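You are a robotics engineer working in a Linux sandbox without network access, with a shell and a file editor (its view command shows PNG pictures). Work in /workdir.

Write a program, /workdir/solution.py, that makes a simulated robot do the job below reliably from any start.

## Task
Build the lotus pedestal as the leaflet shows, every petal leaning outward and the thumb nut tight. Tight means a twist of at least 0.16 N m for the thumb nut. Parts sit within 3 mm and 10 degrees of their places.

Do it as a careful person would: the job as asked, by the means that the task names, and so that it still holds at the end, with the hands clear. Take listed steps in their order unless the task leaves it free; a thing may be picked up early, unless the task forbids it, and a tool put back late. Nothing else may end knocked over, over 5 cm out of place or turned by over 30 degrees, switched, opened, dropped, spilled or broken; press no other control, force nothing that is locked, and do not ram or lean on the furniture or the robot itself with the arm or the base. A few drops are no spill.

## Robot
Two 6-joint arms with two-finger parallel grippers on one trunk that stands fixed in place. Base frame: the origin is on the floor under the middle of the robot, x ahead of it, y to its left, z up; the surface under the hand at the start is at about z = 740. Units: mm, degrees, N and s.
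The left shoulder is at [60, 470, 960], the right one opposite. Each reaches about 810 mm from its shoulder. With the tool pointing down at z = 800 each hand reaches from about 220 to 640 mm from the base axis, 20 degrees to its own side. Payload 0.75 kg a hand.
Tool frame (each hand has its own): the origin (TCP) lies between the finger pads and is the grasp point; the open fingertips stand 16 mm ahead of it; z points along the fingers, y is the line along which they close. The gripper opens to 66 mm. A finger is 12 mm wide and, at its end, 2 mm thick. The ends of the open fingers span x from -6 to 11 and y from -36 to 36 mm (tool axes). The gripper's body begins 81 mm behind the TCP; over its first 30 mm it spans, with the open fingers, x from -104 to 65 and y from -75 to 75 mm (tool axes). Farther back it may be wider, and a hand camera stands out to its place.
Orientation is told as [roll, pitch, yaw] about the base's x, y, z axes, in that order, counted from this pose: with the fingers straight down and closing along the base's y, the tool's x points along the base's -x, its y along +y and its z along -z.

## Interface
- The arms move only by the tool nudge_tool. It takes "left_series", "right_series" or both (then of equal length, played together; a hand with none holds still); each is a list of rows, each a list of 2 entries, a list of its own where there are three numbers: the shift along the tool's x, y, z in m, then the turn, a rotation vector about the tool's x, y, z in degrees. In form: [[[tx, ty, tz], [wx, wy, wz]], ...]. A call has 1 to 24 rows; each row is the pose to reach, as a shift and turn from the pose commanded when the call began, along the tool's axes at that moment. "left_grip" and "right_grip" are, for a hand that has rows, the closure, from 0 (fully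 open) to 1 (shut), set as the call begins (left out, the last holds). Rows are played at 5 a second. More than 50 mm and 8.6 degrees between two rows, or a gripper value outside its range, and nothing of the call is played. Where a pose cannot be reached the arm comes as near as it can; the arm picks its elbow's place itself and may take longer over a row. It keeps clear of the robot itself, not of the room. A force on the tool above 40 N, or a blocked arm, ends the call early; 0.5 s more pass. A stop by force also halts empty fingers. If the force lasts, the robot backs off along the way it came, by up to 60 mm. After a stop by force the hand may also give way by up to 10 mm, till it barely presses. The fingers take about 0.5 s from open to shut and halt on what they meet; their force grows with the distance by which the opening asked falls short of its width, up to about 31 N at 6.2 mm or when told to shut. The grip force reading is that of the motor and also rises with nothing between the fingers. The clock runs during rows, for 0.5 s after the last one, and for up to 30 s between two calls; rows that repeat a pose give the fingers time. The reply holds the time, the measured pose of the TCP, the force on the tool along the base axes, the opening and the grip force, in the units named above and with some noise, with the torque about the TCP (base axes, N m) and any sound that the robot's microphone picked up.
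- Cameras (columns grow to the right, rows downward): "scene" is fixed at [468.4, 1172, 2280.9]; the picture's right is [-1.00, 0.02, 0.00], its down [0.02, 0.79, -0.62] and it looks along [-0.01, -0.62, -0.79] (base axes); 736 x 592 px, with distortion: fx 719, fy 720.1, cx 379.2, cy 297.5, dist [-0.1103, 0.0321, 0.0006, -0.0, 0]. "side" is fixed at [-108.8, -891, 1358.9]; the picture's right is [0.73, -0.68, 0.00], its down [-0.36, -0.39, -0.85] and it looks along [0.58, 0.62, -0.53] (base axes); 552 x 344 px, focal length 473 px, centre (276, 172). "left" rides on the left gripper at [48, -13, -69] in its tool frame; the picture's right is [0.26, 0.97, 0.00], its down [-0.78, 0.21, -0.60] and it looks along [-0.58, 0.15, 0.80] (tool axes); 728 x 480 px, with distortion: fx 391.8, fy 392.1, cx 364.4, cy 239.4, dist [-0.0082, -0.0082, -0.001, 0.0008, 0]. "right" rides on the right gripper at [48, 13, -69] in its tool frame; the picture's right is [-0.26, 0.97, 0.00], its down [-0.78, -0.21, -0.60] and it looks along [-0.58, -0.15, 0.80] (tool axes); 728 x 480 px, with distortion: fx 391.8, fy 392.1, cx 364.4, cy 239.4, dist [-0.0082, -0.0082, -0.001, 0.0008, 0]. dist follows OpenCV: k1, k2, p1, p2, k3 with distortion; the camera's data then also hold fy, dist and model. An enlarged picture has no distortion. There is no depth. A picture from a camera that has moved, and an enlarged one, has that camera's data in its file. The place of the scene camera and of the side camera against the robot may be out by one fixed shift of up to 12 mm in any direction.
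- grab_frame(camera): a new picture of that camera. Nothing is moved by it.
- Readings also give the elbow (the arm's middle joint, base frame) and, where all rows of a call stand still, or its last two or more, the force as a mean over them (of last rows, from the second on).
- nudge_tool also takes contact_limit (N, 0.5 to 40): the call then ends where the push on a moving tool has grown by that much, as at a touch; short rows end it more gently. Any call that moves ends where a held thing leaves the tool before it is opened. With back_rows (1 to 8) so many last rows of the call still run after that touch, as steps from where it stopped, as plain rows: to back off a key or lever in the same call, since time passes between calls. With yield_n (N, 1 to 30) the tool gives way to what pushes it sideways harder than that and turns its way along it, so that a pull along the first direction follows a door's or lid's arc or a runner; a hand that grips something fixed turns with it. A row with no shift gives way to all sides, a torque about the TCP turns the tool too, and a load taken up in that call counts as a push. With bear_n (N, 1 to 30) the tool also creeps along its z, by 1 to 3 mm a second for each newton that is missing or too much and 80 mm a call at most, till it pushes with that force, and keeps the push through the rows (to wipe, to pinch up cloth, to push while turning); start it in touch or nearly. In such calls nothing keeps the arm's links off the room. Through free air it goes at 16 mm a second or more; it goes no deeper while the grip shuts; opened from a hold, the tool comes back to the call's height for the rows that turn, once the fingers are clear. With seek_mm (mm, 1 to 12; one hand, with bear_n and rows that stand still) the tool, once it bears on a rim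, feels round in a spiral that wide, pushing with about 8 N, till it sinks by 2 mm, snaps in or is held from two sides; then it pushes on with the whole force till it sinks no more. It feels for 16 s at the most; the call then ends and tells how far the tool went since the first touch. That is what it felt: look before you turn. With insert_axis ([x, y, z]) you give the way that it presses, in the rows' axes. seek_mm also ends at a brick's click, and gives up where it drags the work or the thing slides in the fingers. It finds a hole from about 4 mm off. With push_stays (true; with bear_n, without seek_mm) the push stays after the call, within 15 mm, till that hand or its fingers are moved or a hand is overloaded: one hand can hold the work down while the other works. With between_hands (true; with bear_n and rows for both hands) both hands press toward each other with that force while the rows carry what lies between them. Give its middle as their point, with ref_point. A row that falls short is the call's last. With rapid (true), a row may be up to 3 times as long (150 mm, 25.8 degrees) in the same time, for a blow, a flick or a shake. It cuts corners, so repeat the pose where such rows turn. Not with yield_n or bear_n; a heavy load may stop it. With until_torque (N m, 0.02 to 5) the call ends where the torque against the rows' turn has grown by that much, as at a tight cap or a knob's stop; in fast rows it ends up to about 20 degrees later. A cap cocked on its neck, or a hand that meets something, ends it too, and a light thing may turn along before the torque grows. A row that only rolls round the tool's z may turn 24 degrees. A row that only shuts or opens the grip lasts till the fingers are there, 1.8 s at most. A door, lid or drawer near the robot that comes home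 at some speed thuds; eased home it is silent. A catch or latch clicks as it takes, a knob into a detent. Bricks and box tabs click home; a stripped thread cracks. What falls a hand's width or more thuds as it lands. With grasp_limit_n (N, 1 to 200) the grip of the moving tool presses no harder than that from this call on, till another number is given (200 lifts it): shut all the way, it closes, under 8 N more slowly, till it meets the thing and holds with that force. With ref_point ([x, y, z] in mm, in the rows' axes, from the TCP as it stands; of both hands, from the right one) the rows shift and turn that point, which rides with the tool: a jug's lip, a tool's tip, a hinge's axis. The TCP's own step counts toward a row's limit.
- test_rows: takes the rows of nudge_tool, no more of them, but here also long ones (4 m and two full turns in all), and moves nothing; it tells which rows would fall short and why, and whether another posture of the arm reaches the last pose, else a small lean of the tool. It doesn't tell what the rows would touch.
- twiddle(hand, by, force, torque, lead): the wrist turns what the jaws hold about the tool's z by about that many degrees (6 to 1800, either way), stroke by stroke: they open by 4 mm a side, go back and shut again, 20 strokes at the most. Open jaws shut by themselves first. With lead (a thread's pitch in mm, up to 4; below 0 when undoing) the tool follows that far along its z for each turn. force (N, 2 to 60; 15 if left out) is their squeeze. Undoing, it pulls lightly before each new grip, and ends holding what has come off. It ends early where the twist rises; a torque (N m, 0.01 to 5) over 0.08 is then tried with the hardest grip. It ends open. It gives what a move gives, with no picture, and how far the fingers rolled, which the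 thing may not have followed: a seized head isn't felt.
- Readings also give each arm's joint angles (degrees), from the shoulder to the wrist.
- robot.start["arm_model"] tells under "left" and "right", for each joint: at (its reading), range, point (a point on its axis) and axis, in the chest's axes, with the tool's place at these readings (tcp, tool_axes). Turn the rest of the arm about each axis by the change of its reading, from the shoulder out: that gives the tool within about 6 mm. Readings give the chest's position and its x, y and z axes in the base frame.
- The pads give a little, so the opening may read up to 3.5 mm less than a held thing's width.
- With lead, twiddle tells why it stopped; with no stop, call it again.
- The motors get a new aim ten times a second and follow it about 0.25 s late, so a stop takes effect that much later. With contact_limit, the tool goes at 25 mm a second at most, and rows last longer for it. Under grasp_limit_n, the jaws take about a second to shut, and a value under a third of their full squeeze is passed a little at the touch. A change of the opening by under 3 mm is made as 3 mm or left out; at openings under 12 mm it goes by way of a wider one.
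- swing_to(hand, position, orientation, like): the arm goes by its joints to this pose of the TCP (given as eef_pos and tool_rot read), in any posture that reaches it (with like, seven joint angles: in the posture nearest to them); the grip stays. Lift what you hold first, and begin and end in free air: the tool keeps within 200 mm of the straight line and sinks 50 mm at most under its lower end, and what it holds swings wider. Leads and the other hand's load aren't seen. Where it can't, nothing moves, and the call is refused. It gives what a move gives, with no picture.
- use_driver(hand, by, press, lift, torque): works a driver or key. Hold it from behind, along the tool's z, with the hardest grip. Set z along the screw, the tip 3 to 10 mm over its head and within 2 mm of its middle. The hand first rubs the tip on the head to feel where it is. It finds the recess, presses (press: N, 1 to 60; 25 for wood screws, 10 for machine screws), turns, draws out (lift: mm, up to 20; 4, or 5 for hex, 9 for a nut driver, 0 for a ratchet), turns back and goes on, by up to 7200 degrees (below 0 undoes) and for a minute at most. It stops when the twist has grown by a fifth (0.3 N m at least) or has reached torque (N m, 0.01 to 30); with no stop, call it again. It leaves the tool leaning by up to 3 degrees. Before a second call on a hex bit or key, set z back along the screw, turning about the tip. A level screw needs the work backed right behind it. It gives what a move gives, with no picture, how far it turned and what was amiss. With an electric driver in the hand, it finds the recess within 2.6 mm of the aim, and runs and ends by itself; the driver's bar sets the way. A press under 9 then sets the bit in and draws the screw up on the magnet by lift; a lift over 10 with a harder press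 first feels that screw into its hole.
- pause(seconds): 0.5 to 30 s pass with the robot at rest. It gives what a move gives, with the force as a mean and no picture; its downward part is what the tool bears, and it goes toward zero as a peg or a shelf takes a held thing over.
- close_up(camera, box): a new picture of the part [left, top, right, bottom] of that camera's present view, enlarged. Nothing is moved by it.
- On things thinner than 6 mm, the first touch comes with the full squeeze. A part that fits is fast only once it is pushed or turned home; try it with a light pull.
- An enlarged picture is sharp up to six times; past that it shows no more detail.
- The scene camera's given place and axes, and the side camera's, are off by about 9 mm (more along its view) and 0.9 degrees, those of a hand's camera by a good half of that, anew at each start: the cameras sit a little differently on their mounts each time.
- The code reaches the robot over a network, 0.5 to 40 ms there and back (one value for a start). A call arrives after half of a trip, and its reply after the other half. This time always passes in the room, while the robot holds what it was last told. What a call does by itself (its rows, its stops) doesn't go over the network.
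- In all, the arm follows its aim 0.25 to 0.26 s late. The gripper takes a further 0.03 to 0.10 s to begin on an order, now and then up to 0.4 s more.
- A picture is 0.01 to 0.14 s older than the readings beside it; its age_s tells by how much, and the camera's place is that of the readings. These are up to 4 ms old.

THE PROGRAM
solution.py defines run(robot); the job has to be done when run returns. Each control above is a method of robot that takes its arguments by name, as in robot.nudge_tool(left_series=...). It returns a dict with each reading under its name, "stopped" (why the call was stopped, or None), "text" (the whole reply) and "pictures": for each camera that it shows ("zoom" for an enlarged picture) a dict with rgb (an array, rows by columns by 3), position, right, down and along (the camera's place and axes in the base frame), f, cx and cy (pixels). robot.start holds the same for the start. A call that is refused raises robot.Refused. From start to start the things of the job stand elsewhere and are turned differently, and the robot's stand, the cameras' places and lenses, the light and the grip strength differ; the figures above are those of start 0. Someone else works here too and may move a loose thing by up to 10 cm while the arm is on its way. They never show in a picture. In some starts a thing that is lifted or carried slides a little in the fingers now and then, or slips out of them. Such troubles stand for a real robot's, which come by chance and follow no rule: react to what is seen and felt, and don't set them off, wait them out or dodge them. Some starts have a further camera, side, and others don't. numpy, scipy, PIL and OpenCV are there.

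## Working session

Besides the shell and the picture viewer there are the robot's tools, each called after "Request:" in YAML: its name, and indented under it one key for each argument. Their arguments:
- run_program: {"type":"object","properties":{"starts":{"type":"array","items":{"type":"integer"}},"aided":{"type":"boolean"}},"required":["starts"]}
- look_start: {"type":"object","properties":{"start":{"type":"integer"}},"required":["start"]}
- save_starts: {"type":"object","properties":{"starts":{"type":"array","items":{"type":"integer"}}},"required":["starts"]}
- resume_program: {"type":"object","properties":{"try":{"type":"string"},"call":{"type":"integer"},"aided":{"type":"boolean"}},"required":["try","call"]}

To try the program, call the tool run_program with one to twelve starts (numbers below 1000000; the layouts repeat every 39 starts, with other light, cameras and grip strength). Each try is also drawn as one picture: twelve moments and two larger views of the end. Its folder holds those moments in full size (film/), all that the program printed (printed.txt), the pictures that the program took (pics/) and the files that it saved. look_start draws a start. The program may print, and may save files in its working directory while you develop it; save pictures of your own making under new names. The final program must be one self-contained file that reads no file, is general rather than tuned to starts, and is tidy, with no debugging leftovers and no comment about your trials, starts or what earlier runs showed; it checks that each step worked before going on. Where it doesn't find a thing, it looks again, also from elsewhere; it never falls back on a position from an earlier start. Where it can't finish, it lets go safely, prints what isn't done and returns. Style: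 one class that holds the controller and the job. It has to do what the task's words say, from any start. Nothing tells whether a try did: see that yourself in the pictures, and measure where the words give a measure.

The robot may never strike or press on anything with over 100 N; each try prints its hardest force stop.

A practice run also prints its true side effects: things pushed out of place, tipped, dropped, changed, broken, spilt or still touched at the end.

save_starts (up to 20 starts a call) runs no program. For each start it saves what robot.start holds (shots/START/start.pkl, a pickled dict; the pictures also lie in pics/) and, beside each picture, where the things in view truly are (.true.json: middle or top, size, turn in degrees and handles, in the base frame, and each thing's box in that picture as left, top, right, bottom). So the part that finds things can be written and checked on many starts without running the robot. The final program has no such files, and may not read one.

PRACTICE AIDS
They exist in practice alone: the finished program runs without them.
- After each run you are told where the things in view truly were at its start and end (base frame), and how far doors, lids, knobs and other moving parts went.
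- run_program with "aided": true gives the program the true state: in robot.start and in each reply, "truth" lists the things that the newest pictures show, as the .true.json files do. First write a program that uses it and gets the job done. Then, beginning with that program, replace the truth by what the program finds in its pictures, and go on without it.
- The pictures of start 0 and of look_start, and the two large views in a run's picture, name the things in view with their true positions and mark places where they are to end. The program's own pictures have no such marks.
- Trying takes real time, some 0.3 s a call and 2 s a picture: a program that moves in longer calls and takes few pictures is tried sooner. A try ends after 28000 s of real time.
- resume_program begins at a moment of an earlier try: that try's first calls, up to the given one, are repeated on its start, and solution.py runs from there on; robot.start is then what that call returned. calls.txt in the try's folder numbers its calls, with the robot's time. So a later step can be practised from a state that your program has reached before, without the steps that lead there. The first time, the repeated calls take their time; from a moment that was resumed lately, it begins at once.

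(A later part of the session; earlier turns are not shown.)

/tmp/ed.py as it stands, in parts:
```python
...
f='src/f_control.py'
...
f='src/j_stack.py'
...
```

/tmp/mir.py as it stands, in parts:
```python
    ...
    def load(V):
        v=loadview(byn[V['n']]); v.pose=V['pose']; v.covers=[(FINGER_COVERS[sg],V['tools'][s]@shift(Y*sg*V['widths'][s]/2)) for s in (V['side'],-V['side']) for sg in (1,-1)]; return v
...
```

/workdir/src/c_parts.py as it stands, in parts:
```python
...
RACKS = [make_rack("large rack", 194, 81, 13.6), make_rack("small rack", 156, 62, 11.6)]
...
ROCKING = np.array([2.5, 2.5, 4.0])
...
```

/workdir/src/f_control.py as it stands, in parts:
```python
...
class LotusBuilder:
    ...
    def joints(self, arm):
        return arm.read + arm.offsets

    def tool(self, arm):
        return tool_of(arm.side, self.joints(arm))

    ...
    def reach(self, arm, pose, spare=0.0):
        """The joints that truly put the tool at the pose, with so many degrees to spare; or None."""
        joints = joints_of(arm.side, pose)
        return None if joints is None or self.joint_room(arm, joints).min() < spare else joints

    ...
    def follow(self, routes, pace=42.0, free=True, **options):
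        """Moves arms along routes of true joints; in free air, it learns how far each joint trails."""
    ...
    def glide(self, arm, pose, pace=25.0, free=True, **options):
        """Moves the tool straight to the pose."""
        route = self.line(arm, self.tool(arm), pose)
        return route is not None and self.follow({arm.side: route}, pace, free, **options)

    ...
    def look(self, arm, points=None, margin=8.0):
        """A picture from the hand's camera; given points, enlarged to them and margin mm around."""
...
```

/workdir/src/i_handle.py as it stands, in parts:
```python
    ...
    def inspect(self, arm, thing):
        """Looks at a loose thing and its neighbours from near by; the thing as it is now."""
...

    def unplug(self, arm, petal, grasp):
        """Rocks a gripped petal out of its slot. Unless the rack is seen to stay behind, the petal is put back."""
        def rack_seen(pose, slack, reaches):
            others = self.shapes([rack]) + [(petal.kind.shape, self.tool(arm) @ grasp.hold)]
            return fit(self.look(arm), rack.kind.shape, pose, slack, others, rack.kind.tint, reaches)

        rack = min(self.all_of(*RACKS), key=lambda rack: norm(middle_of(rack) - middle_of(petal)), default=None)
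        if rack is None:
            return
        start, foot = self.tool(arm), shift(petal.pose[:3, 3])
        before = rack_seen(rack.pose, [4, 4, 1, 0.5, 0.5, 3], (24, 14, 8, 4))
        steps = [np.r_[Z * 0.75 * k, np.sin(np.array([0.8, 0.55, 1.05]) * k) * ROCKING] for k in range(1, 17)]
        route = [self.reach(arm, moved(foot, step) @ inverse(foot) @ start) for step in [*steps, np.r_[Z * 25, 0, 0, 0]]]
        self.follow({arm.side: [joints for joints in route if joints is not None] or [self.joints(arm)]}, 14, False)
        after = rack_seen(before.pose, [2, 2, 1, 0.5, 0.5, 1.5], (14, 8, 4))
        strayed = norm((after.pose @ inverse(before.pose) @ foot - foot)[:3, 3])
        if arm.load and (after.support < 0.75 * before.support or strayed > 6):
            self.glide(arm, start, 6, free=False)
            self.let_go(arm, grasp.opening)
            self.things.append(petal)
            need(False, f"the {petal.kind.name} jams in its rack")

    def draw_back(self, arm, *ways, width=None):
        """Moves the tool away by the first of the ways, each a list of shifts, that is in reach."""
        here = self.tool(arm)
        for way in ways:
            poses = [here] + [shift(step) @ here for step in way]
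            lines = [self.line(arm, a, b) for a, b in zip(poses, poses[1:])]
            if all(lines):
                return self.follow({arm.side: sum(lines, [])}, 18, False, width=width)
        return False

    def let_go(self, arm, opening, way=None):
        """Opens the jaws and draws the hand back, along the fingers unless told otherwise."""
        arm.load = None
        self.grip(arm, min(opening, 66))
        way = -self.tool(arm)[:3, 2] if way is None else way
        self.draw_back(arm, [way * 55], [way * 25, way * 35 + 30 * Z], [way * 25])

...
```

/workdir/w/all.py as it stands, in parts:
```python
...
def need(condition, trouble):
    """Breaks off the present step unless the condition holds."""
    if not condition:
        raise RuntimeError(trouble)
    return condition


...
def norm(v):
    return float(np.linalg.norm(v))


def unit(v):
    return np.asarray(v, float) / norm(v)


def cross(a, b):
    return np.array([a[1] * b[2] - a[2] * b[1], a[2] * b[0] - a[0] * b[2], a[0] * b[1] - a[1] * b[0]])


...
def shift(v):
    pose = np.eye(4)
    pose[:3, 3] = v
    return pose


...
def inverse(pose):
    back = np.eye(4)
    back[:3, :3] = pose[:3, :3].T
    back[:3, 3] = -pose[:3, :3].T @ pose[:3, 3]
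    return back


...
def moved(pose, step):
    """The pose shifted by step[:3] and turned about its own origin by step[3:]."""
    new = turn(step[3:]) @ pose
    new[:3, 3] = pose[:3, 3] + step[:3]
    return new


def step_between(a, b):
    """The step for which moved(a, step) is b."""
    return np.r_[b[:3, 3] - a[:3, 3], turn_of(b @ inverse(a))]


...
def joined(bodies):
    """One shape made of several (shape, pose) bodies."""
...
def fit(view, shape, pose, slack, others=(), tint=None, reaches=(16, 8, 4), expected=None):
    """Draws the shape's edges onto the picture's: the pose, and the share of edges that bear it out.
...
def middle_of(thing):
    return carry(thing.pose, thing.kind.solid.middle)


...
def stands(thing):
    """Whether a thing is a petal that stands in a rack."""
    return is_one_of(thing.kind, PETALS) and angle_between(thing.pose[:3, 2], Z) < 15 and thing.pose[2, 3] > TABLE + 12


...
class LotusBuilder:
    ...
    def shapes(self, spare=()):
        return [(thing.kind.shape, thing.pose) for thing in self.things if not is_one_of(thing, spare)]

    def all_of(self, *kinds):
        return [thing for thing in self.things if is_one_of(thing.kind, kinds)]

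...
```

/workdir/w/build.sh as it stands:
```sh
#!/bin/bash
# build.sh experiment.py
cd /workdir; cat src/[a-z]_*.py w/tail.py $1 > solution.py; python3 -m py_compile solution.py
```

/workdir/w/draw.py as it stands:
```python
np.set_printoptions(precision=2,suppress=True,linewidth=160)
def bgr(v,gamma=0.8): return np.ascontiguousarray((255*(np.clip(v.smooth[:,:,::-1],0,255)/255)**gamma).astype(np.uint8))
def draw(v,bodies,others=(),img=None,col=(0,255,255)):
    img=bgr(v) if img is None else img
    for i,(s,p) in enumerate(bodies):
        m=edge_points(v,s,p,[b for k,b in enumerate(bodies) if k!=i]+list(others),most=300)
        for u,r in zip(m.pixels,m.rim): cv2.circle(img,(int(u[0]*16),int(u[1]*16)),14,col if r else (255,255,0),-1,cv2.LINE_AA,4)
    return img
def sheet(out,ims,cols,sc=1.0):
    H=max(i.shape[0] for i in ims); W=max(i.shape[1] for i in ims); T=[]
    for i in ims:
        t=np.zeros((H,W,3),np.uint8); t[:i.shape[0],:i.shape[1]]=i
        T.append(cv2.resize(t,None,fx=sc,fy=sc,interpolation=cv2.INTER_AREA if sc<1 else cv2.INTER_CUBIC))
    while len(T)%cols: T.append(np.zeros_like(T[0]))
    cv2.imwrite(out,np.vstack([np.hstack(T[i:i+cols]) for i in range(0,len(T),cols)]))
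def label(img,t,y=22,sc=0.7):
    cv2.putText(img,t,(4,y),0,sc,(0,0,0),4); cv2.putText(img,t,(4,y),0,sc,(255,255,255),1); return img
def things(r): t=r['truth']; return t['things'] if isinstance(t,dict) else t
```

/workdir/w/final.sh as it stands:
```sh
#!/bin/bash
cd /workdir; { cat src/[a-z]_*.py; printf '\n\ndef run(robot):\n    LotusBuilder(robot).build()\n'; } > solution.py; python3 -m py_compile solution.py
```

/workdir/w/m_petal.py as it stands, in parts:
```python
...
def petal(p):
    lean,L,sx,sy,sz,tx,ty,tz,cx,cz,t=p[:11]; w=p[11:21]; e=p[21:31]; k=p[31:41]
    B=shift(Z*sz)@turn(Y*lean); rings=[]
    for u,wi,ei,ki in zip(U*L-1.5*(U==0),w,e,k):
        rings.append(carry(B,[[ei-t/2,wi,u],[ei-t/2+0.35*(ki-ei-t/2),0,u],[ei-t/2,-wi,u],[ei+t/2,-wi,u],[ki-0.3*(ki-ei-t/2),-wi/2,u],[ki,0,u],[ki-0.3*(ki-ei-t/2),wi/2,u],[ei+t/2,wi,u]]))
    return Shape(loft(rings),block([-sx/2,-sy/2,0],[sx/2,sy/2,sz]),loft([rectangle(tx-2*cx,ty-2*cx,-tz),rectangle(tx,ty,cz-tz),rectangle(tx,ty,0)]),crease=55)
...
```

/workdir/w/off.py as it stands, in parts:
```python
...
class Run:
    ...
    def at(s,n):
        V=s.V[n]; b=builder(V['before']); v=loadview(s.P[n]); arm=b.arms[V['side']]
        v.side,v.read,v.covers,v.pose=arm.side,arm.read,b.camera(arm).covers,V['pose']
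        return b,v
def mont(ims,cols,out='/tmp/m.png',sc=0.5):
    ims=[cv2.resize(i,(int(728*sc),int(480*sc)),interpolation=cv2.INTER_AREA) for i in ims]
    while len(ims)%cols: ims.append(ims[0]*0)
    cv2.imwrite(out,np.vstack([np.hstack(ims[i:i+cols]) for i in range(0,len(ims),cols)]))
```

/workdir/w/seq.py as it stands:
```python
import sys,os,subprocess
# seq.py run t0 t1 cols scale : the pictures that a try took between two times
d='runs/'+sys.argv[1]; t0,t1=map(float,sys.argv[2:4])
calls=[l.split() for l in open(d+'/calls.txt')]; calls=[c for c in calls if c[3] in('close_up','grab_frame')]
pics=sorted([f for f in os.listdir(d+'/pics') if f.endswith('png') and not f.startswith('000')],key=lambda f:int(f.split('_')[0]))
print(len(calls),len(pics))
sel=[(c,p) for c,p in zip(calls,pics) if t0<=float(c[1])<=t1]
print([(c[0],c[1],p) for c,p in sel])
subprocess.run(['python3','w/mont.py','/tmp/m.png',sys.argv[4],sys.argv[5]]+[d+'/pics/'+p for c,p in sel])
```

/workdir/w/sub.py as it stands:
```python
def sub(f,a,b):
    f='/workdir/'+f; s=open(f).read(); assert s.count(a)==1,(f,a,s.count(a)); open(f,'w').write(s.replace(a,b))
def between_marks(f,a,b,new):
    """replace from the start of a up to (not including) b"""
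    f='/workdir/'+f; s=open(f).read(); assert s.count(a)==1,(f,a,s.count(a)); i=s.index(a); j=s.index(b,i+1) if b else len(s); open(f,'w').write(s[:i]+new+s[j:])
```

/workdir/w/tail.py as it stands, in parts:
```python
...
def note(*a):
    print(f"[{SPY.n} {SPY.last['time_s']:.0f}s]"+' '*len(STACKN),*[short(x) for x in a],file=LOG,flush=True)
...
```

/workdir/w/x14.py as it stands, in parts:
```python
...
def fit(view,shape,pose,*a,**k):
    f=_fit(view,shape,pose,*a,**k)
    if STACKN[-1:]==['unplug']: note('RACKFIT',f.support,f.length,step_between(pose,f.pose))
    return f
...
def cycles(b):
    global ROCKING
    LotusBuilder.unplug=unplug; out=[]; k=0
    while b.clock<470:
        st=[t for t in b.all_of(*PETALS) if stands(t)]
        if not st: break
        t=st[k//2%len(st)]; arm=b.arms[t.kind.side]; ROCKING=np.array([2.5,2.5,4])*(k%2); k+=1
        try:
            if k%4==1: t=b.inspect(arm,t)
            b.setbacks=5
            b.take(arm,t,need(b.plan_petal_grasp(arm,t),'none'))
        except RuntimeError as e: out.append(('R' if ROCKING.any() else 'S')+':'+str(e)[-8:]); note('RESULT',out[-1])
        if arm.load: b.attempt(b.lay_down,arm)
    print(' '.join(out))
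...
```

View /tmp/m.png

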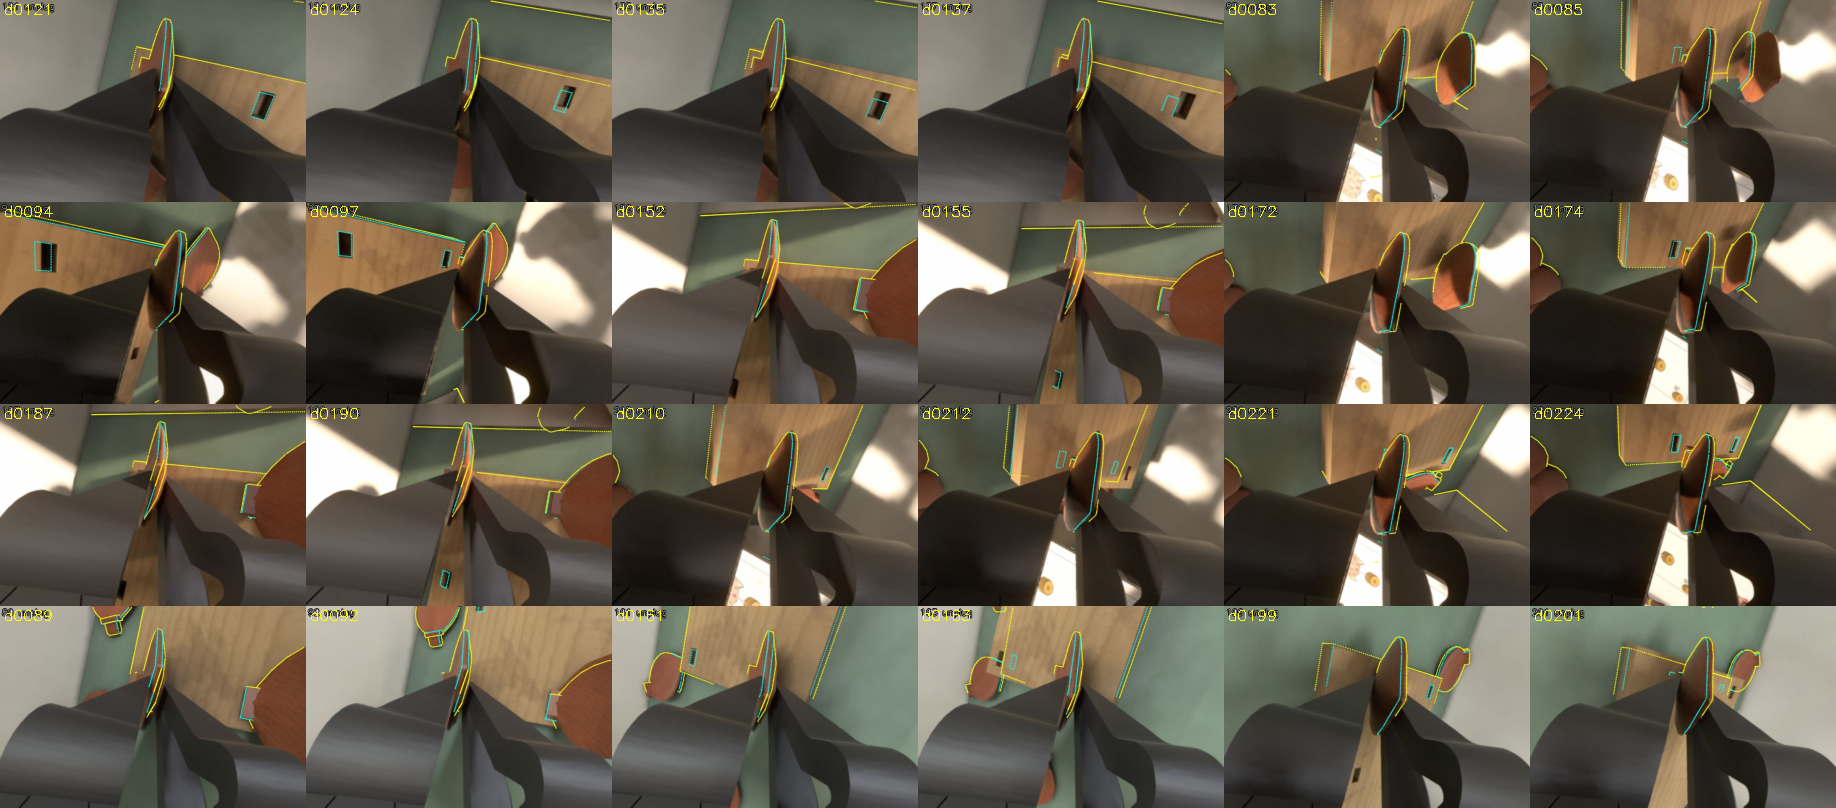

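```bash
cd /workdir && cat > w/o7.py <<'E'
exec(open('/workdir/w/off.py').read())
np.set_printoptions(precision=2,suppress=True,linewidth=170)
JAM={('038_start58',137),('038_start62',85),('038_start62',212),('038_start59',163),('038_start59',201),('035_start23',243),('035_start5',417)}
ims=[]
for d in sorted(glob.glob('runs/038_*')+glob.glob('runs/029_*')+glob.glob('runs/03[3-5]_*')):
    try: r=Run(d)
    except Exception as e: continue
    ns=[n for n,V in r.V.items() if V['tag']=='unplug']
    for m,n in (zip(ns[::2],ns[1::2]) if '038' in d else [(None,n) for n in ns]):
        b,v=r.at(n); arm=b.arms[v.side]; kind=arm.load.kind; hp=b.tool(arm)@arm.load.hold; held=[(kind.shape,hp)]
        rack=min(b.all_of(*RACKS),key=lambda k:norm(middle_of(k)-hp[:3,3]))
        foot=shift(min((rack.pose@s for s in rack.kind.slots),key=lambda s:norm((s-hp)[:3,3]))[:3,3]); rise=Z*(hp-foot)[2,3]
        shape=joined([(rack.kind.shape,inverse(foot)@rack.pose)]); pose=foot; others=b.shapes([rack])
        if m:
            b0,v0=r.at(m); a0=b0.arms[v.side]; h0=b0.tool(a0)@a0.load.hold; rise=(hp-h0)[:3,3]
            pose=fit(v0,shape,foot,[3,3,1,.5,.5,3],others+[(kind.shape,h0)],rack.kind.tint,(24,14,8,4)).pose
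        axis=unit(cross(Z,middle_of(rack)-foot[:3,3]))
        rest=max((fit(v,shape,pose,[2,2,1,.5,.5,1.5],others+held,rack.kind.tint,re) for re in ((24,14,8,4),(8,4))),key=lambda f:f.support)
        hang=[fit(v,shape,moved(pose,np.r_[rise,axis*sag]),[1.5,1.5,1.5,5,5,3],others+held,rack.kind.tint,(32,20,12,8,4)) for sag in (2,6,10,14)]
        h=max(hang,key=lambda f:f.support)
        print(d[5:].ljust(12),str(n).ljust(4),'JAM' if (d[5:],n) in JAM else '   ','rest %.2f %.1f'%(rest.support,norm((rest.pose-pose)[:3,3])),'hang %.2f'%h.support,step_between(moved(pose,np.r_[rise,0,0,0]),h.pose).round(1))
        if m: ims.append(label(draw(v,[(shape,rest.pose)]),f'{n} rest')); ims.append(label(draw(v,[(shape,h.pose)]),f'{n} hang'))
mont(ims,6,sc=0.42)
E
time python3 w/o7.py
```

```text
029_start17  272      rest 0.84 1.0 hang 0.56 [ -5.7  -0.5  -2.6 -17.9   0.   -4.5]
029_start17  309      rest 0.96 2.7 hang 0.29 [ -3.1   0.3  -2.2   1.  -12.2   4.6]
029_start19  310      rest 0.97 0.7 hang 0.75 [ -1.7   0.8  -2.2   2.7 -11.7   1. ]
029_start23  197      rest 0.93 0.8 hang 0.69 [ -2.1   3.7  -2.2  -5.2 -10.3   0.7]
029_start23  287      rest 0.98 1.6 hang 0.52 [ -5.9   0.3  -3.6 -23.   -1.4  -6.8]
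029_start23  321      rest 0.96 0.5 hang 0.26 [ -2.6   1.2  -5.3 -20.7 -14.4   5.3]
029_start28  415      rest 0.88 3.4 hang 0.55 [-5.3  8.   0.9 -0.5 -0.7  0.3]
029_start30  691      rest 0.88 2.3 hang 0.67 [-4.6 -1.8 -5.7  0.8 -0.7  0.3]
029_start7   253      rest 0.97 3.2 hang 0.93 [  1.2  -0.  -19.6  -0.3   0.7  -0.2]
035_start14  716      rest 0.97 2.6 hang 0.94 [ -1.4  -2.3 -18.7   0.1   0.6   0.9]
035_start23  243  JAM rest 0.69 1.9 hang 0.73 [ 0.8  3.7  0.6 -9.6 -5.3  0.1]
035_start23  287      rest 0.97 0.6 hang 0.52 [ -4.7  -0.9  -3.8 -24.   -1.3  -6.6]
035_start23  326      rest 0.95 0.7 hang 0.25 [-0.6  1.2 -4.9 -4.2 -9.4  5.3]
035_start32  792      rest 0.98 0.9 hang 0.93 [ -0.2  -1.1 -21.4   0.2   0.4   0.3]
035_start34  765      rest 0.94 2.2 hang 0.31 [ -1.6  -0.4   2.1   5.9 -11.6  -1.5]
035_start35  999      rest 0.91 2.2 hang 0.58 [ -2.8  -2.5   2.6  -1.  -12.6   0.4]
035_start37  232      rest 0.94 2.9 hang 0.26 [ -0.2   0.9  -4.4  15.  -10.2  -5.2]
035_start5   417  JAM rest 0.38 2.2 hang 1.00 [-2.6  0.3 -0.2 -4.2  0.1 -0. ]
035_start5   440      rest 0.99 2.3 hang 0.98 [-0.9  0.6 -0.7  1.3 11.3  0.5]
035_start7   323      rest 0.97 2.7 hang 0.63 [-3.8  0.1 -6.5 -0.4  7.9  0.5]
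038_start58  124      rest 0.96 1.6 hang 0.76 [ -2.9   0.3  -3.9   0.7 -14.6   2.8]
038_start58  137  JAM rest 0.75 3.0 hang 0.95 [ 0.1  0.1 -0.5 -4.1 -0.3 -0.7]
038_start59  92       rest 0.84 2.4 hang 0.33 [ 2.3 -1.2  0.2  9.   6.7 -0.7]
038_start59  163  JAM rest 0.71 4.4 hang 0.99 [-0.3 -0.1 -1.2  6.2  0.5  1.3]
038_start59  201  JAM rest 0.56 5.0 hang 0.95 [-0.7 -0.4 -3.3  5.7  0.4 -0.2]
038_start62  85   JAM rest 0.57 9.0 hang 0.83 [-0.5  0.2 -0.5 -4.8  2.6 -1.8]
038_start62  97       rest 0.69 2.4 hang 0.85 [ -5.5   2.7  -2.2  -4.8 -16.8   1.1]
038_start62  155      rest 0.97 1.4 hang 0.80 [ -0.9   5.   -5.5 -14.2 -10.7   2.2]
038_start62  174      rest 0.89 1.2 hang 0.49 [ -6.1   0.8  -0.8 -26.6  -1.5  -7. ]
038_start62  190      rest 0.98 2.7 hang 0.84 [ -3.    3.6  -5.8 -13.8 -10.8   1.4]
038_start62  212  JAM rest 0.54 10.9 hang 0.94 [-0.7  0.3 -3.1 -5.9  0.2 -0.1]
038_start62  224      rest 0.88 2.1 hang 0.44 [-2.8 -4.5  0.8 -4.3 -4.2 -3.7]
real	0m3.831s
user	0m3.835s
sys	0m0.064s
```

View /tmp/m.png

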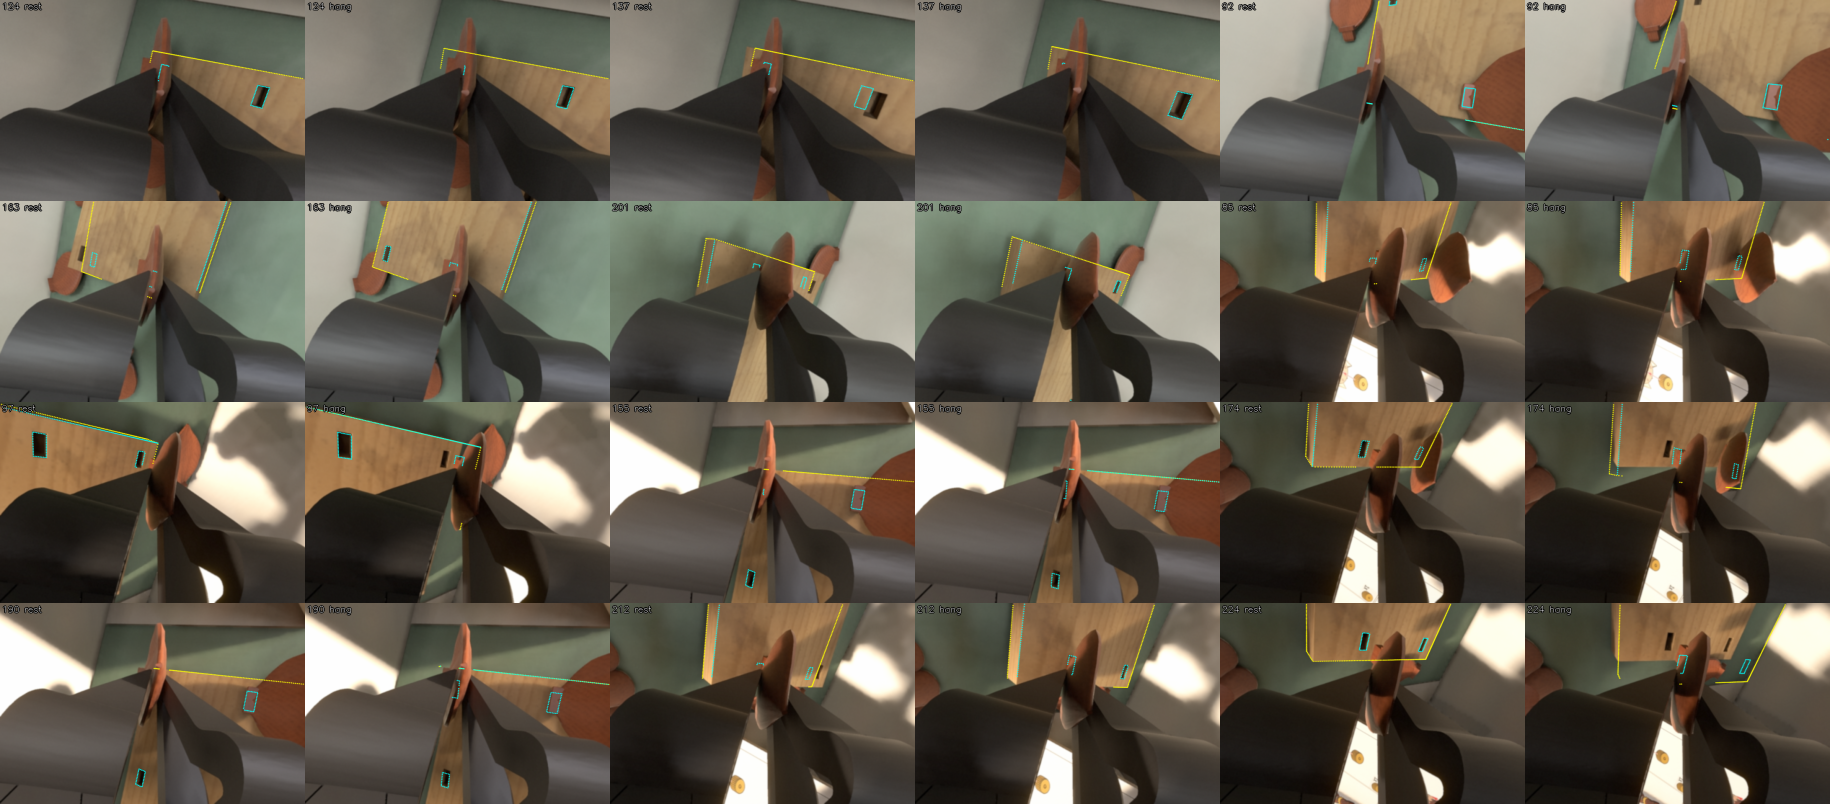

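```bash
cd /workdir && cat > /tmp/e2.py <<'E'
exec(open('/workdir/w/sub.py').read())
between_marks('src/i_handle.py','    def unplug(self','    def draw_back(self','''    def unplug(self, arm, petal, grasp):
        """Rocks a gripped petal out of its slot. Unless the rack is seen to stay behind, the petal is put back."""
        rack = min(self.all_of(*RACKS), key=lambda rack: norm(middle_of(rack) - middle_of(petal)), default=None)
        if rack is None:
            return
        start, foot = self.tool(arm), shift(petal.pose[:3, 3])
        shape, level = joined([(rack.kind.shape, inverse(foot) @ rack.pose)]), [2.5, 2.5, 1, 0.5, 0.5, 2]

        def rack_near(view, poses, slack):
            others = self.shapes([rack]) + [(petal.kind.shape, self.tool(arm) @ grasp.hold)]
            fits = [fit(view, shape, pose, slack, others, rack.kind.tint, reaches)
                    for pose in poses for reaches in ((28, 16, 8, 4), (8, 4))]
            return max((found for found in fits if norm((found.pose - poses[0])[:3, 3]) < 5.5),
                       key=lambda found: found.support, default=Record(pose=poses[0], support=0.0))

        before = rack_near(self.look(arm), [foot], level)
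        steps = [np.r_[Z * 0.75 * k, np.sin(np.array([0.8, 0.55, 1.05]) * k) * ROCKING] for k in range(1, 17)]
        poses = [moved(foot, step) @ inverse(foot) @ start for step in steps] + [shift(Z * 28) @ start]
        route = [joints for joints in (self.reach(arm, pose) for pose in poses) if joints is not None]
        self.follow({arm.side: route or [self.joints(arm)]}, 14, False)
        view, axis = self.look(arm), unit(cross(Z, middle_of(rack) - foot[:3, 3]))
        rise = (self.tool(arm) @ inverse(start) @ foot - foot)[:3, 3]
        lifted = [moved(before.pose, np.r_[rise, axis * sag]) for sag in (2, 6, 10, 14)]
        resting, hanging = rack_near(view, [before.pose], level), rack_near(view, lifted, [1.5, 1.5, 1.5, 5, 5, 3])
        if arm.load and resting.support < max(hanging.support, 0.6 * before.support):
            self.glide(arm, start, 6, free=False)
            self.let_go(arm, grasp.opening)
            self.things.append(petal)
            need(False, f"the {petal.kind.name} jams in its rack")

''')
sub('w/x14.py',"""    if STACKN[-1:]==['unplug']: note('RACKFIT',f.support,f.length,step_between(pose,f.pose))""","""    if STACKN[-1:]==['unplug']: note('RACKFIT',f.support,norm((pose-f.pose)[:3,3]))""")
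sub('w/x14.py',"ROCKING=np.array([2.5,2.5,4])*(k%2); k+=1","ROCKING=np.array([2.5,2.5,4])*(k%4>0); k+=1")
sub('w/x14.py',"            if k%4==1: t=b.inspect(arm,t)\n","            t=b.inspect(arm,t); t.failures=1\n            if not stands(t): continue\n")
sub('w/x14.py',"b.clock<470","b.clock<400")
E
python3 /tmp/e2.py && bash w/build.sh w/x14.py && python3 w/seq.py 037_start62 195 346 6 0.42 | cut -c1-200
```

```text
482 482
[('98', '199.4', '121_left.png'), ('100', '203.2', '123_left.png'), ('104', '223.4', '128_left.png'), ('106', '226.3', '130_left.png'), ('109', '232.0', '134_left.png'), ('111', '233.7', '136_left.png
```

Request:
run_program:
  starts: [62,51,57,55]
  aided: true

```text
start 62: the program ran to its end; ended at 425 s after 210 calls; force stops 0; side effects: none; picture: runs/039_start62/film.png
truly, at the start (base frame, mm): pedestal base middle [400.0, -40.0, 844.0], turned -60.0 degrees; petal skirt middle [397.0, 175.0, 755.0], turned 95.0 degrees; ribbed bead middle [557.0, 491.0, 751.0], turned 87.0 degrees; flower plate middle [410.0, -210.0, 748.0], turned -90.0 degrees; wide petal ring middle [412.0, -326.0, 754.0], turned -84.0 degrees; narrow petal ring middle [425.0, 433.0, 753.0], turned -131.0 degrees; stamen collar middle [325.0, -515.0, 746.0], turned -97.0 degrees; seed pod middle [291.0, -241.0, 757.0], turned -117.0 degrees; large petal middle [430.0, 311.0, 746.0], turned 39.0 degrees; large petal middle [647.0, 516.0, 746.0], turned -3.0 degrees; large petal middle [512.0, 220.0, 781.0], turned -180.0 degrees; large petal middle [581.0, 382.0, 781.0], turned -180.0 degrees; large petal middle [662.0, 382.0, 746.0], turned 105.0 degrees; large petal middle [582.0, 220.0, 781.0], turned -180.0 degrees; small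 petal middle [477.0, -598.0, 746.0], turned -24.0 degrees; small petal middle [676.0, -354.0, 746.0], turned 103.0 degrees
truly, at the end (base frame, mm): pedestal base middle [400.0, -40.0, 844.0], turned -60.0 degrees; petal skirt middle [397.0, 175.0, 755.0], turned 95.0 degrees; ribbed bead middle [557.0, 491.0, 751.0], turned 87.0 degrees; flower plate middle [410.0, -210.0, 748.0], turned -90.0 degrees; wide petal ring middle [412.0, -326.0, 754.0], turned -84.0 degrees; narrow petal ring middle [425.0, 433.0, 753.0], turned -131.0 degrees; stamen collar middle [325.0, -515.0, 746.0], turned -97.0 degrees; seed pod middle [291.0, -241.0, 757.0], turned -117.0 degrees; large petal middle [430.0, 311.0, 746.0], turned 39.0 degrees; large petal middle [647.0, 516.0, 746.0], turned -3.0 degrees; large petal middle [505.0, 215.0, 781.0], turned 180.0 degrees; large petal middle [575.0, 377.0, 781.0], turned 180.0 degrees; large petal middle [662.0, 382.0, 746.0], turned 105.0 degrees; large petal middle [574.0, 220.0, 782.0], turned 180.0 degrees; small petal middle [477.0, -598.0, 746.0], turned -24.0 degrees; small petal middle [676.0, -354.0, 746.0], turned 103.0 degrees
S:free R:free R:free R:ge petal S:its rack R:free R:free R:free
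built 0 calls 210 sim 425.1 real 684 cpu 136

start 51: the program ran to its end; ended at 362 s after 208 calls; force stops 0; side effects: none; picture: runs/039_start51/film.png
truly, at the start (base frame, mm): pedestal base middle [400.0, 10.0, 844.0], turned -60.0 degrees; petal skirt middle [400.0, 185.0, 755.0], turned -90.0 degrees; ribbed bead middle [519.0, 548.0, 751.0], turned -104.0 degrees; flower plate middle [431.0, -164.0, 748.0], turned -86.0 degrees; wide petal ring middle [399.0, -307.0, 754.0], turned -88.0 degrees; narrow petal ring middle [428.0, 382.0, 753.0], turned 23.0 degrees; stamen collar middle [354.0, -398.0, 746.0], turned 5.0 degrees; seed pod middle [418.0, -500.0, 757.0], turned -23.0 degrees; large petal middle [342.0, 453.0, 746.0], turned -4.0 degrees; large petal middle [511.0, 363.0, 781.0], turned 177.0 degrees; large petal middle [334.0, 300.0, 746.0], turned 19.0 degrees; large petal middle [646.0, 340.0, 746.0], turned -115.0 degrees; large petal middle [581.0, 359.0, 781.0], turned 177.0 degrees; large petal middle [630.0, 575.0, 746.0], turned -29.0 degrees; small petal middle [283.0, -217.0, 746.0], turned 146.0 degrees; small petal middle [480.0, -345.0, 746.0], turned 90.0 degrees
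truly, at the end (base frame, mm): pedestal base middle [360.0, 32.0, 844.0], turned -60.0 degrees; petal skirt middle [400.0, 185.0, 755.0], turned -90.0 degrees; ribbed bead middle [519.0, 548.0, 751.0], turned -104.0 degrees; flower plate middle [431.0, -164.0, 748.0], turned -86.0 degrees; wide petal ring middle [399.0, -307.0, 754.0], turned -88.0 degrees; narrow petal ring middle [428.0, 382.0, 753.0], turned 23.0 degrees; stamen collar middle [354.0, -398.0, 746.0], turned 5.0 degrees; seed pod middle [418.0, -500.0, 757.0], turned -23.0 degrees; large petal middle [342.0, 453.0, 746.0], turned -4.0 degrees; large petal middle [496.0, 362.0, 764.0], turned -167.0 degrees; large petal middle [334.0, 300.0, 746.0], turned 19.0 degrees; large petal middle [646.0, 340.0, 746.0], turned -115.0 degrees; large petal middle [579.0, 355.0, 764.0], turned 172.0 degrees; large petal middle [630.0, 575.0, 746.0], turned -29.0 degrees; small petal middle [283.0, -217.0, 746.0], turned 146.0 degrees; small petal middle [480.0, -345.0, 746.0], turned 90.0 degrees
S:free R:free R:its rack R:free S:free
built 0 calls 208 sim 362.2 real 531 cpu 38

start 57: the program ran to its end; ended at 297 s after 173 calls; force stops 0; side effects: none; picture: runs/039_start57/film.png
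truly, at the start (base frame, mm): pedestal base middle [361.0, 46.0, 844.0], turned 103.0 degrees; petal skirt middle [294.0, 282.0, 755.0], turned -152.0 degrees; ribbed bead middle [577.0, 602.0, 751.0], turned 92.0 degrees; flower plate middle [379.0, -123.0, 748.0], turned 68.0 degrees; wide petal ring middle [421.0, -248.0, 754.0], turned -96.0 degrees; narrow petal ring middle [349.0, 475.0, 753.0], turned 178.0 degrees; stamen collar middle [422.0, -336.0, 746.0], turned -109.0 degrees; seed pod middle [483.0, -444.0, 757.0], turned -24.0 degrees; large petal middle [665.0, 547.0, 746.0], turned -96.0 degrees; large petal middle [524.0, 405.0, 781.0], turned -180.0 degrees; large petal middle [416.0, 295.0, 746.0], turned -122.0 degrees; large petal middle [594.0, 486.0, 781.0], turned 180.0 degrees; large petal middle [399.0, 621.0, 746.0], turned 35.0 degrees; large petal middle [662.0, 402.0, 746.0], turned -37.0 degrees; small petal middle [505.0, -335.0, 763.0], turned 25.0 degrees; small petal middle [303.0, -384.0, 746.0], turned -88.0 degrees
truly, at the end (base frame, mm): pedestal base middle [361.0, 46.0, 844.0], turned 103.0 degrees; petal skirt middle [294.0, 282.0, 755.0], turned -152.0 degrees; ribbed bead middle [577.0, 602.0, 751.0], turned 92.0 degrees; flower plate middle [379.0, -123.0, 748.0], turned 68.0 degrees; wide petal ring middle [421.0, -248.0, 754.0], turned -96.0 degrees; narrow petal ring middle [349.0, 475.0, 753.0], turned 178.0 degrees; stamen collar middle [422.0, -336.0, 746.0], turned -109.0 degrees; seed pod middle [483.0, -444.0, 757.0], turned -24.0 degrees; large petal middle [665.0, 547.0, 746.0], turned -96.0 degrees; large petal middle [509.0, 407.0, 764.0], turned -177.0 degrees; large petal middle [416.0, 295.0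, 746.0], turned -122.0 degrees; large petal middle [590.0, 480.0, 764.0], turned -176.0 degrees; large petal middle [399.0, 621.0, 746.0], turned 35.0 degrees; large petal middle [664.0, 402.0, 746.0], turned -37.0 degrees; small petal middle [505.0, -335.0, 763.0], turned 25.0 degrees; small petal middle [303.0, -384.0, 746.0], turned -88.0 degrees
S:free R:free R:free S:free R:free
built 0 calls 173 sim 296.5 real 469 cpu 40

start 55: the program ran to its end; ended at 422 s after 262 calls; force stops 0; side effects: none; picture: runs/039_start55/film.png
truly, at the start (base frame, mm): pedestal base middle [433.0, 64.0, 844.0], turned -57.0 degrees; petal skirt middle [369.0, 249.0, 755.0], turned -179.0 degrees; ribbed bead middle [451.0, 363.0, 751.0], turned -69.0 degrees; flower plate middle [460.0, -110.0, 748.0], turned -90.0 degrees; wide petal ring middle [393.0, -251.0, 754.0], turned 3.0 degrees; narrow petal ring middle [374.0, 466.0, 753.0], turned 94.0 degrees; stamen collar middle [340.0, -100.0, 746.0], turned 5.0 degrees; seed pod middle [555.0, -446.0, 757.0], turned 131.0 degrees; large petal middle [573.0, 514.0, 759.0], turned -80.0 degrees; large petal middle [717.0, 432.0, 746.0], turned 88.0 degrees; large petal middle [505.0, 370.0, 754.0], turned -174.0 degrees; large petal middle [592.0, 622.0, 746.0], turned 175.0 degrees; large petal middle [467.0, 259.0, 746.0], turned 156.0 degrees; large petal middle [453.0, 568.0, 746.0], turned 83.0 degrees; small petal middle [578.0, -223.0, 777.0], turned -180.0 degrees; small petal middle [728.0, -242.0, 746.0], turned -78.0 degrees
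truly, at the end (base frame, mm): pedestal base middle [433.0, 64.0, 844.0], turned -57.0 degrees; petal skirt middle [369.0, 249.0, 755.0], turned -179.0 degrees; ribbed bead middle [451.0, 363.0, 751.0], turned -69.0 degrees; flower plate middle [460.0, -110.0, 748.0], turned -90.0 degrees; wide petal ring middle [393.0, -251.0, 754.0], turned 3.0 degrees; narrow petal ring middle [374.0, 466.0, 753.0], turned 94.0 degrees; stamen collar middle [340.0, -100.0, 746.0], turned 5.0 degrees; seed pod middle [555.0, -446.0, 757.0], turned 131.0 degrees; large petal middle [573.0, 514.0, 759.0], turned -80.0 degrees; large petal middle [717.0, 432.0, 746.0], turned 88.0 degrees; large petal middle [505.0, 370.0, 754.0], turned -174.0 degrees; large petal middle [592.0, 622.0, 746.0], turned 175.0 degrees; large petal middle [467.0, 259.0, 746.0], turned 156.0 degrees; large petal middle [453.0, 568.0, 746.0], turned 83.0 degrees; small petal middle [582.0, -228.0, 777.0], turned -179.0 degrees; small petal middle [728.0, -242.0, 746.0], turned -78.0 degrees
S:free R:free R:free R:free S:free R:free R:free R:free S:free R:free
built 0 calls 262 sim 422.0 real 675 cpu 78
```

View /tmp/m.png

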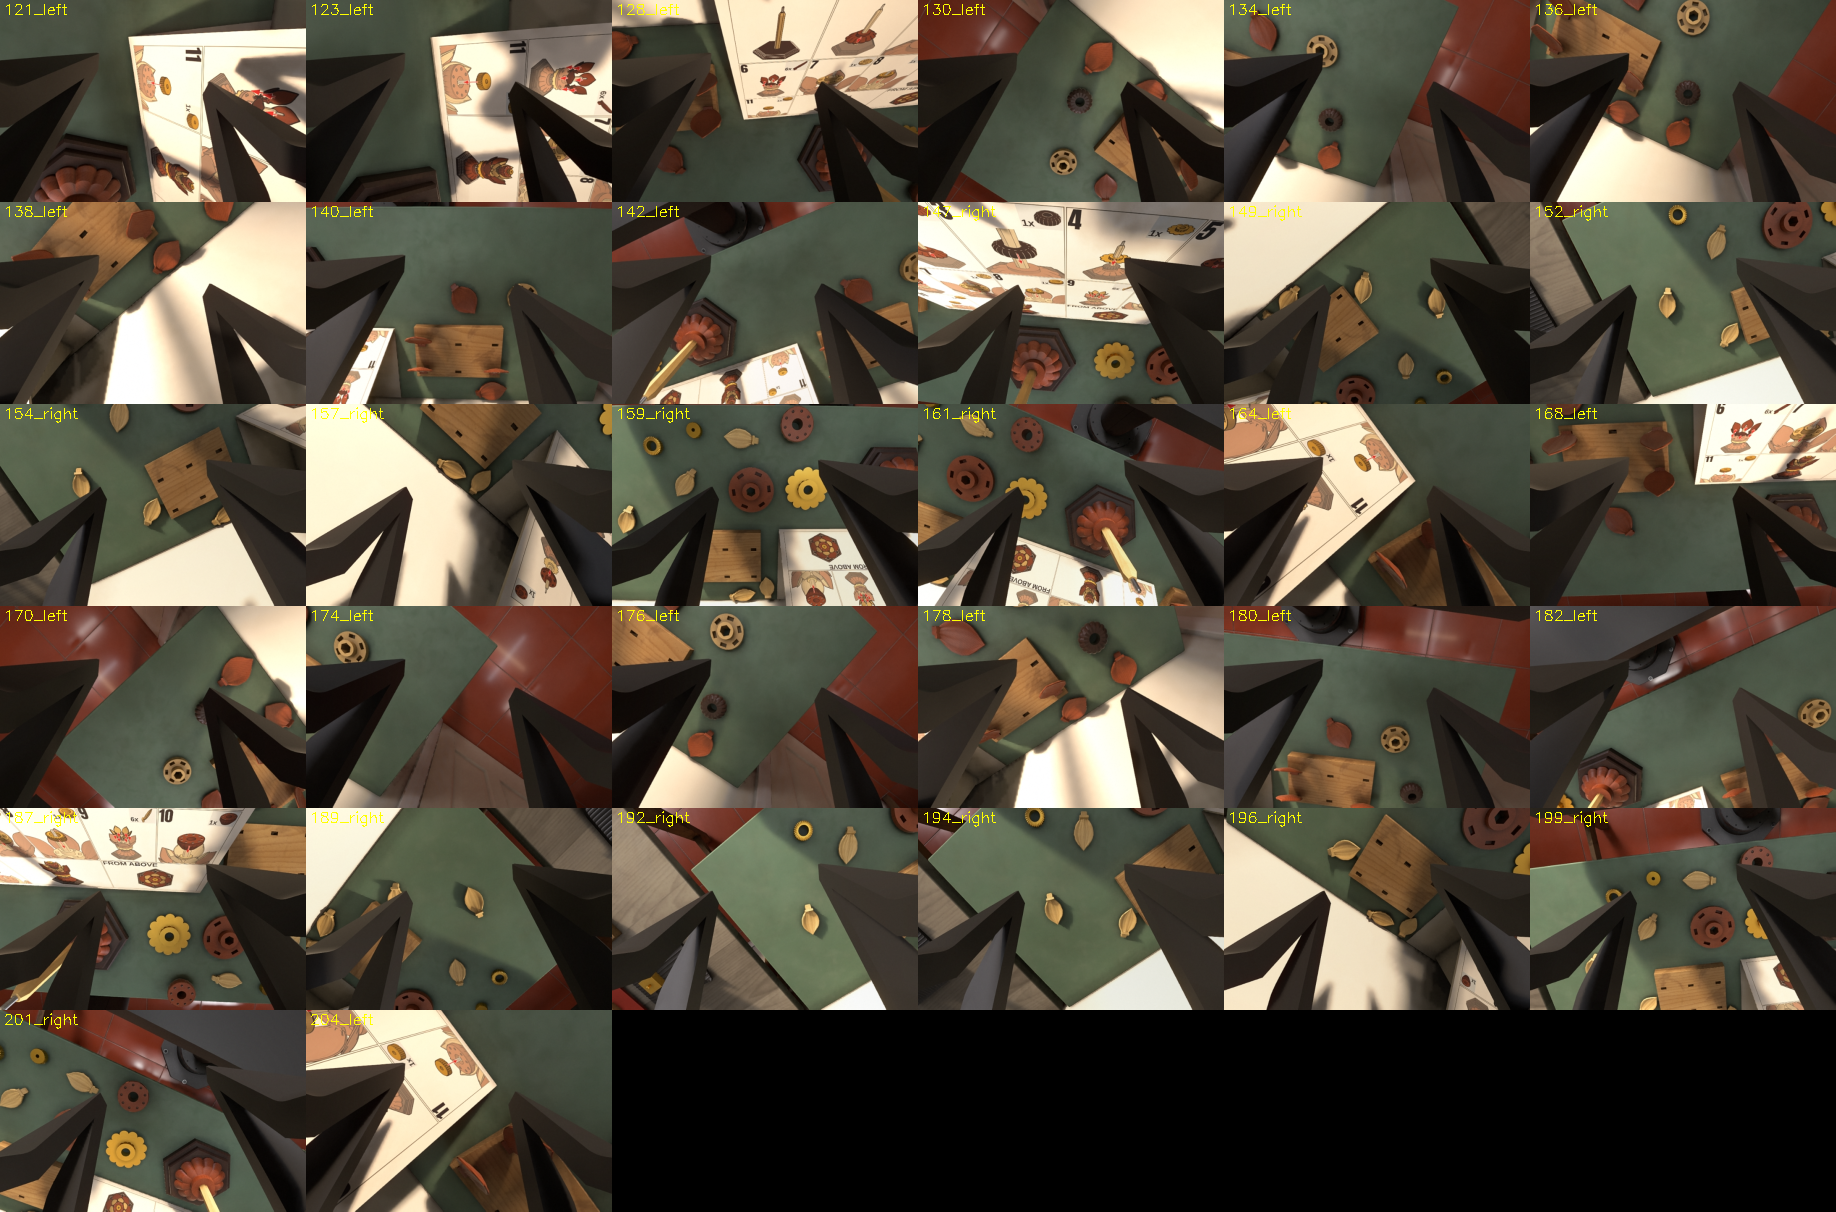

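```bash
cd /workdir && bash w/final.sh && python3 w/lint.py; wc -l solution.py; awk 'length>120' solution.py | wc -l; md5sum solution.py; ls src old
```

```text
undefined []
unused ['LotusBuilder']
self? set() unused methods {'build'}
long 0 lines 2795
2799 solution.py
0
c5ce4c85b709c3c0249512c583cef0fd  solution.py
old:
a_geom.py
b_vision.py
c10
c11
c6
c7
c8
c9
dev.py

src:
a_geom.py
b_mesh.py
c_parts.py
d_vision.py
d_zpush.py
e_arm.py
f_control.py
g_calib.py
h_find.py
i_handle.py
j_stack.py
k_petal.py
l_nut.py
m_job.py
```

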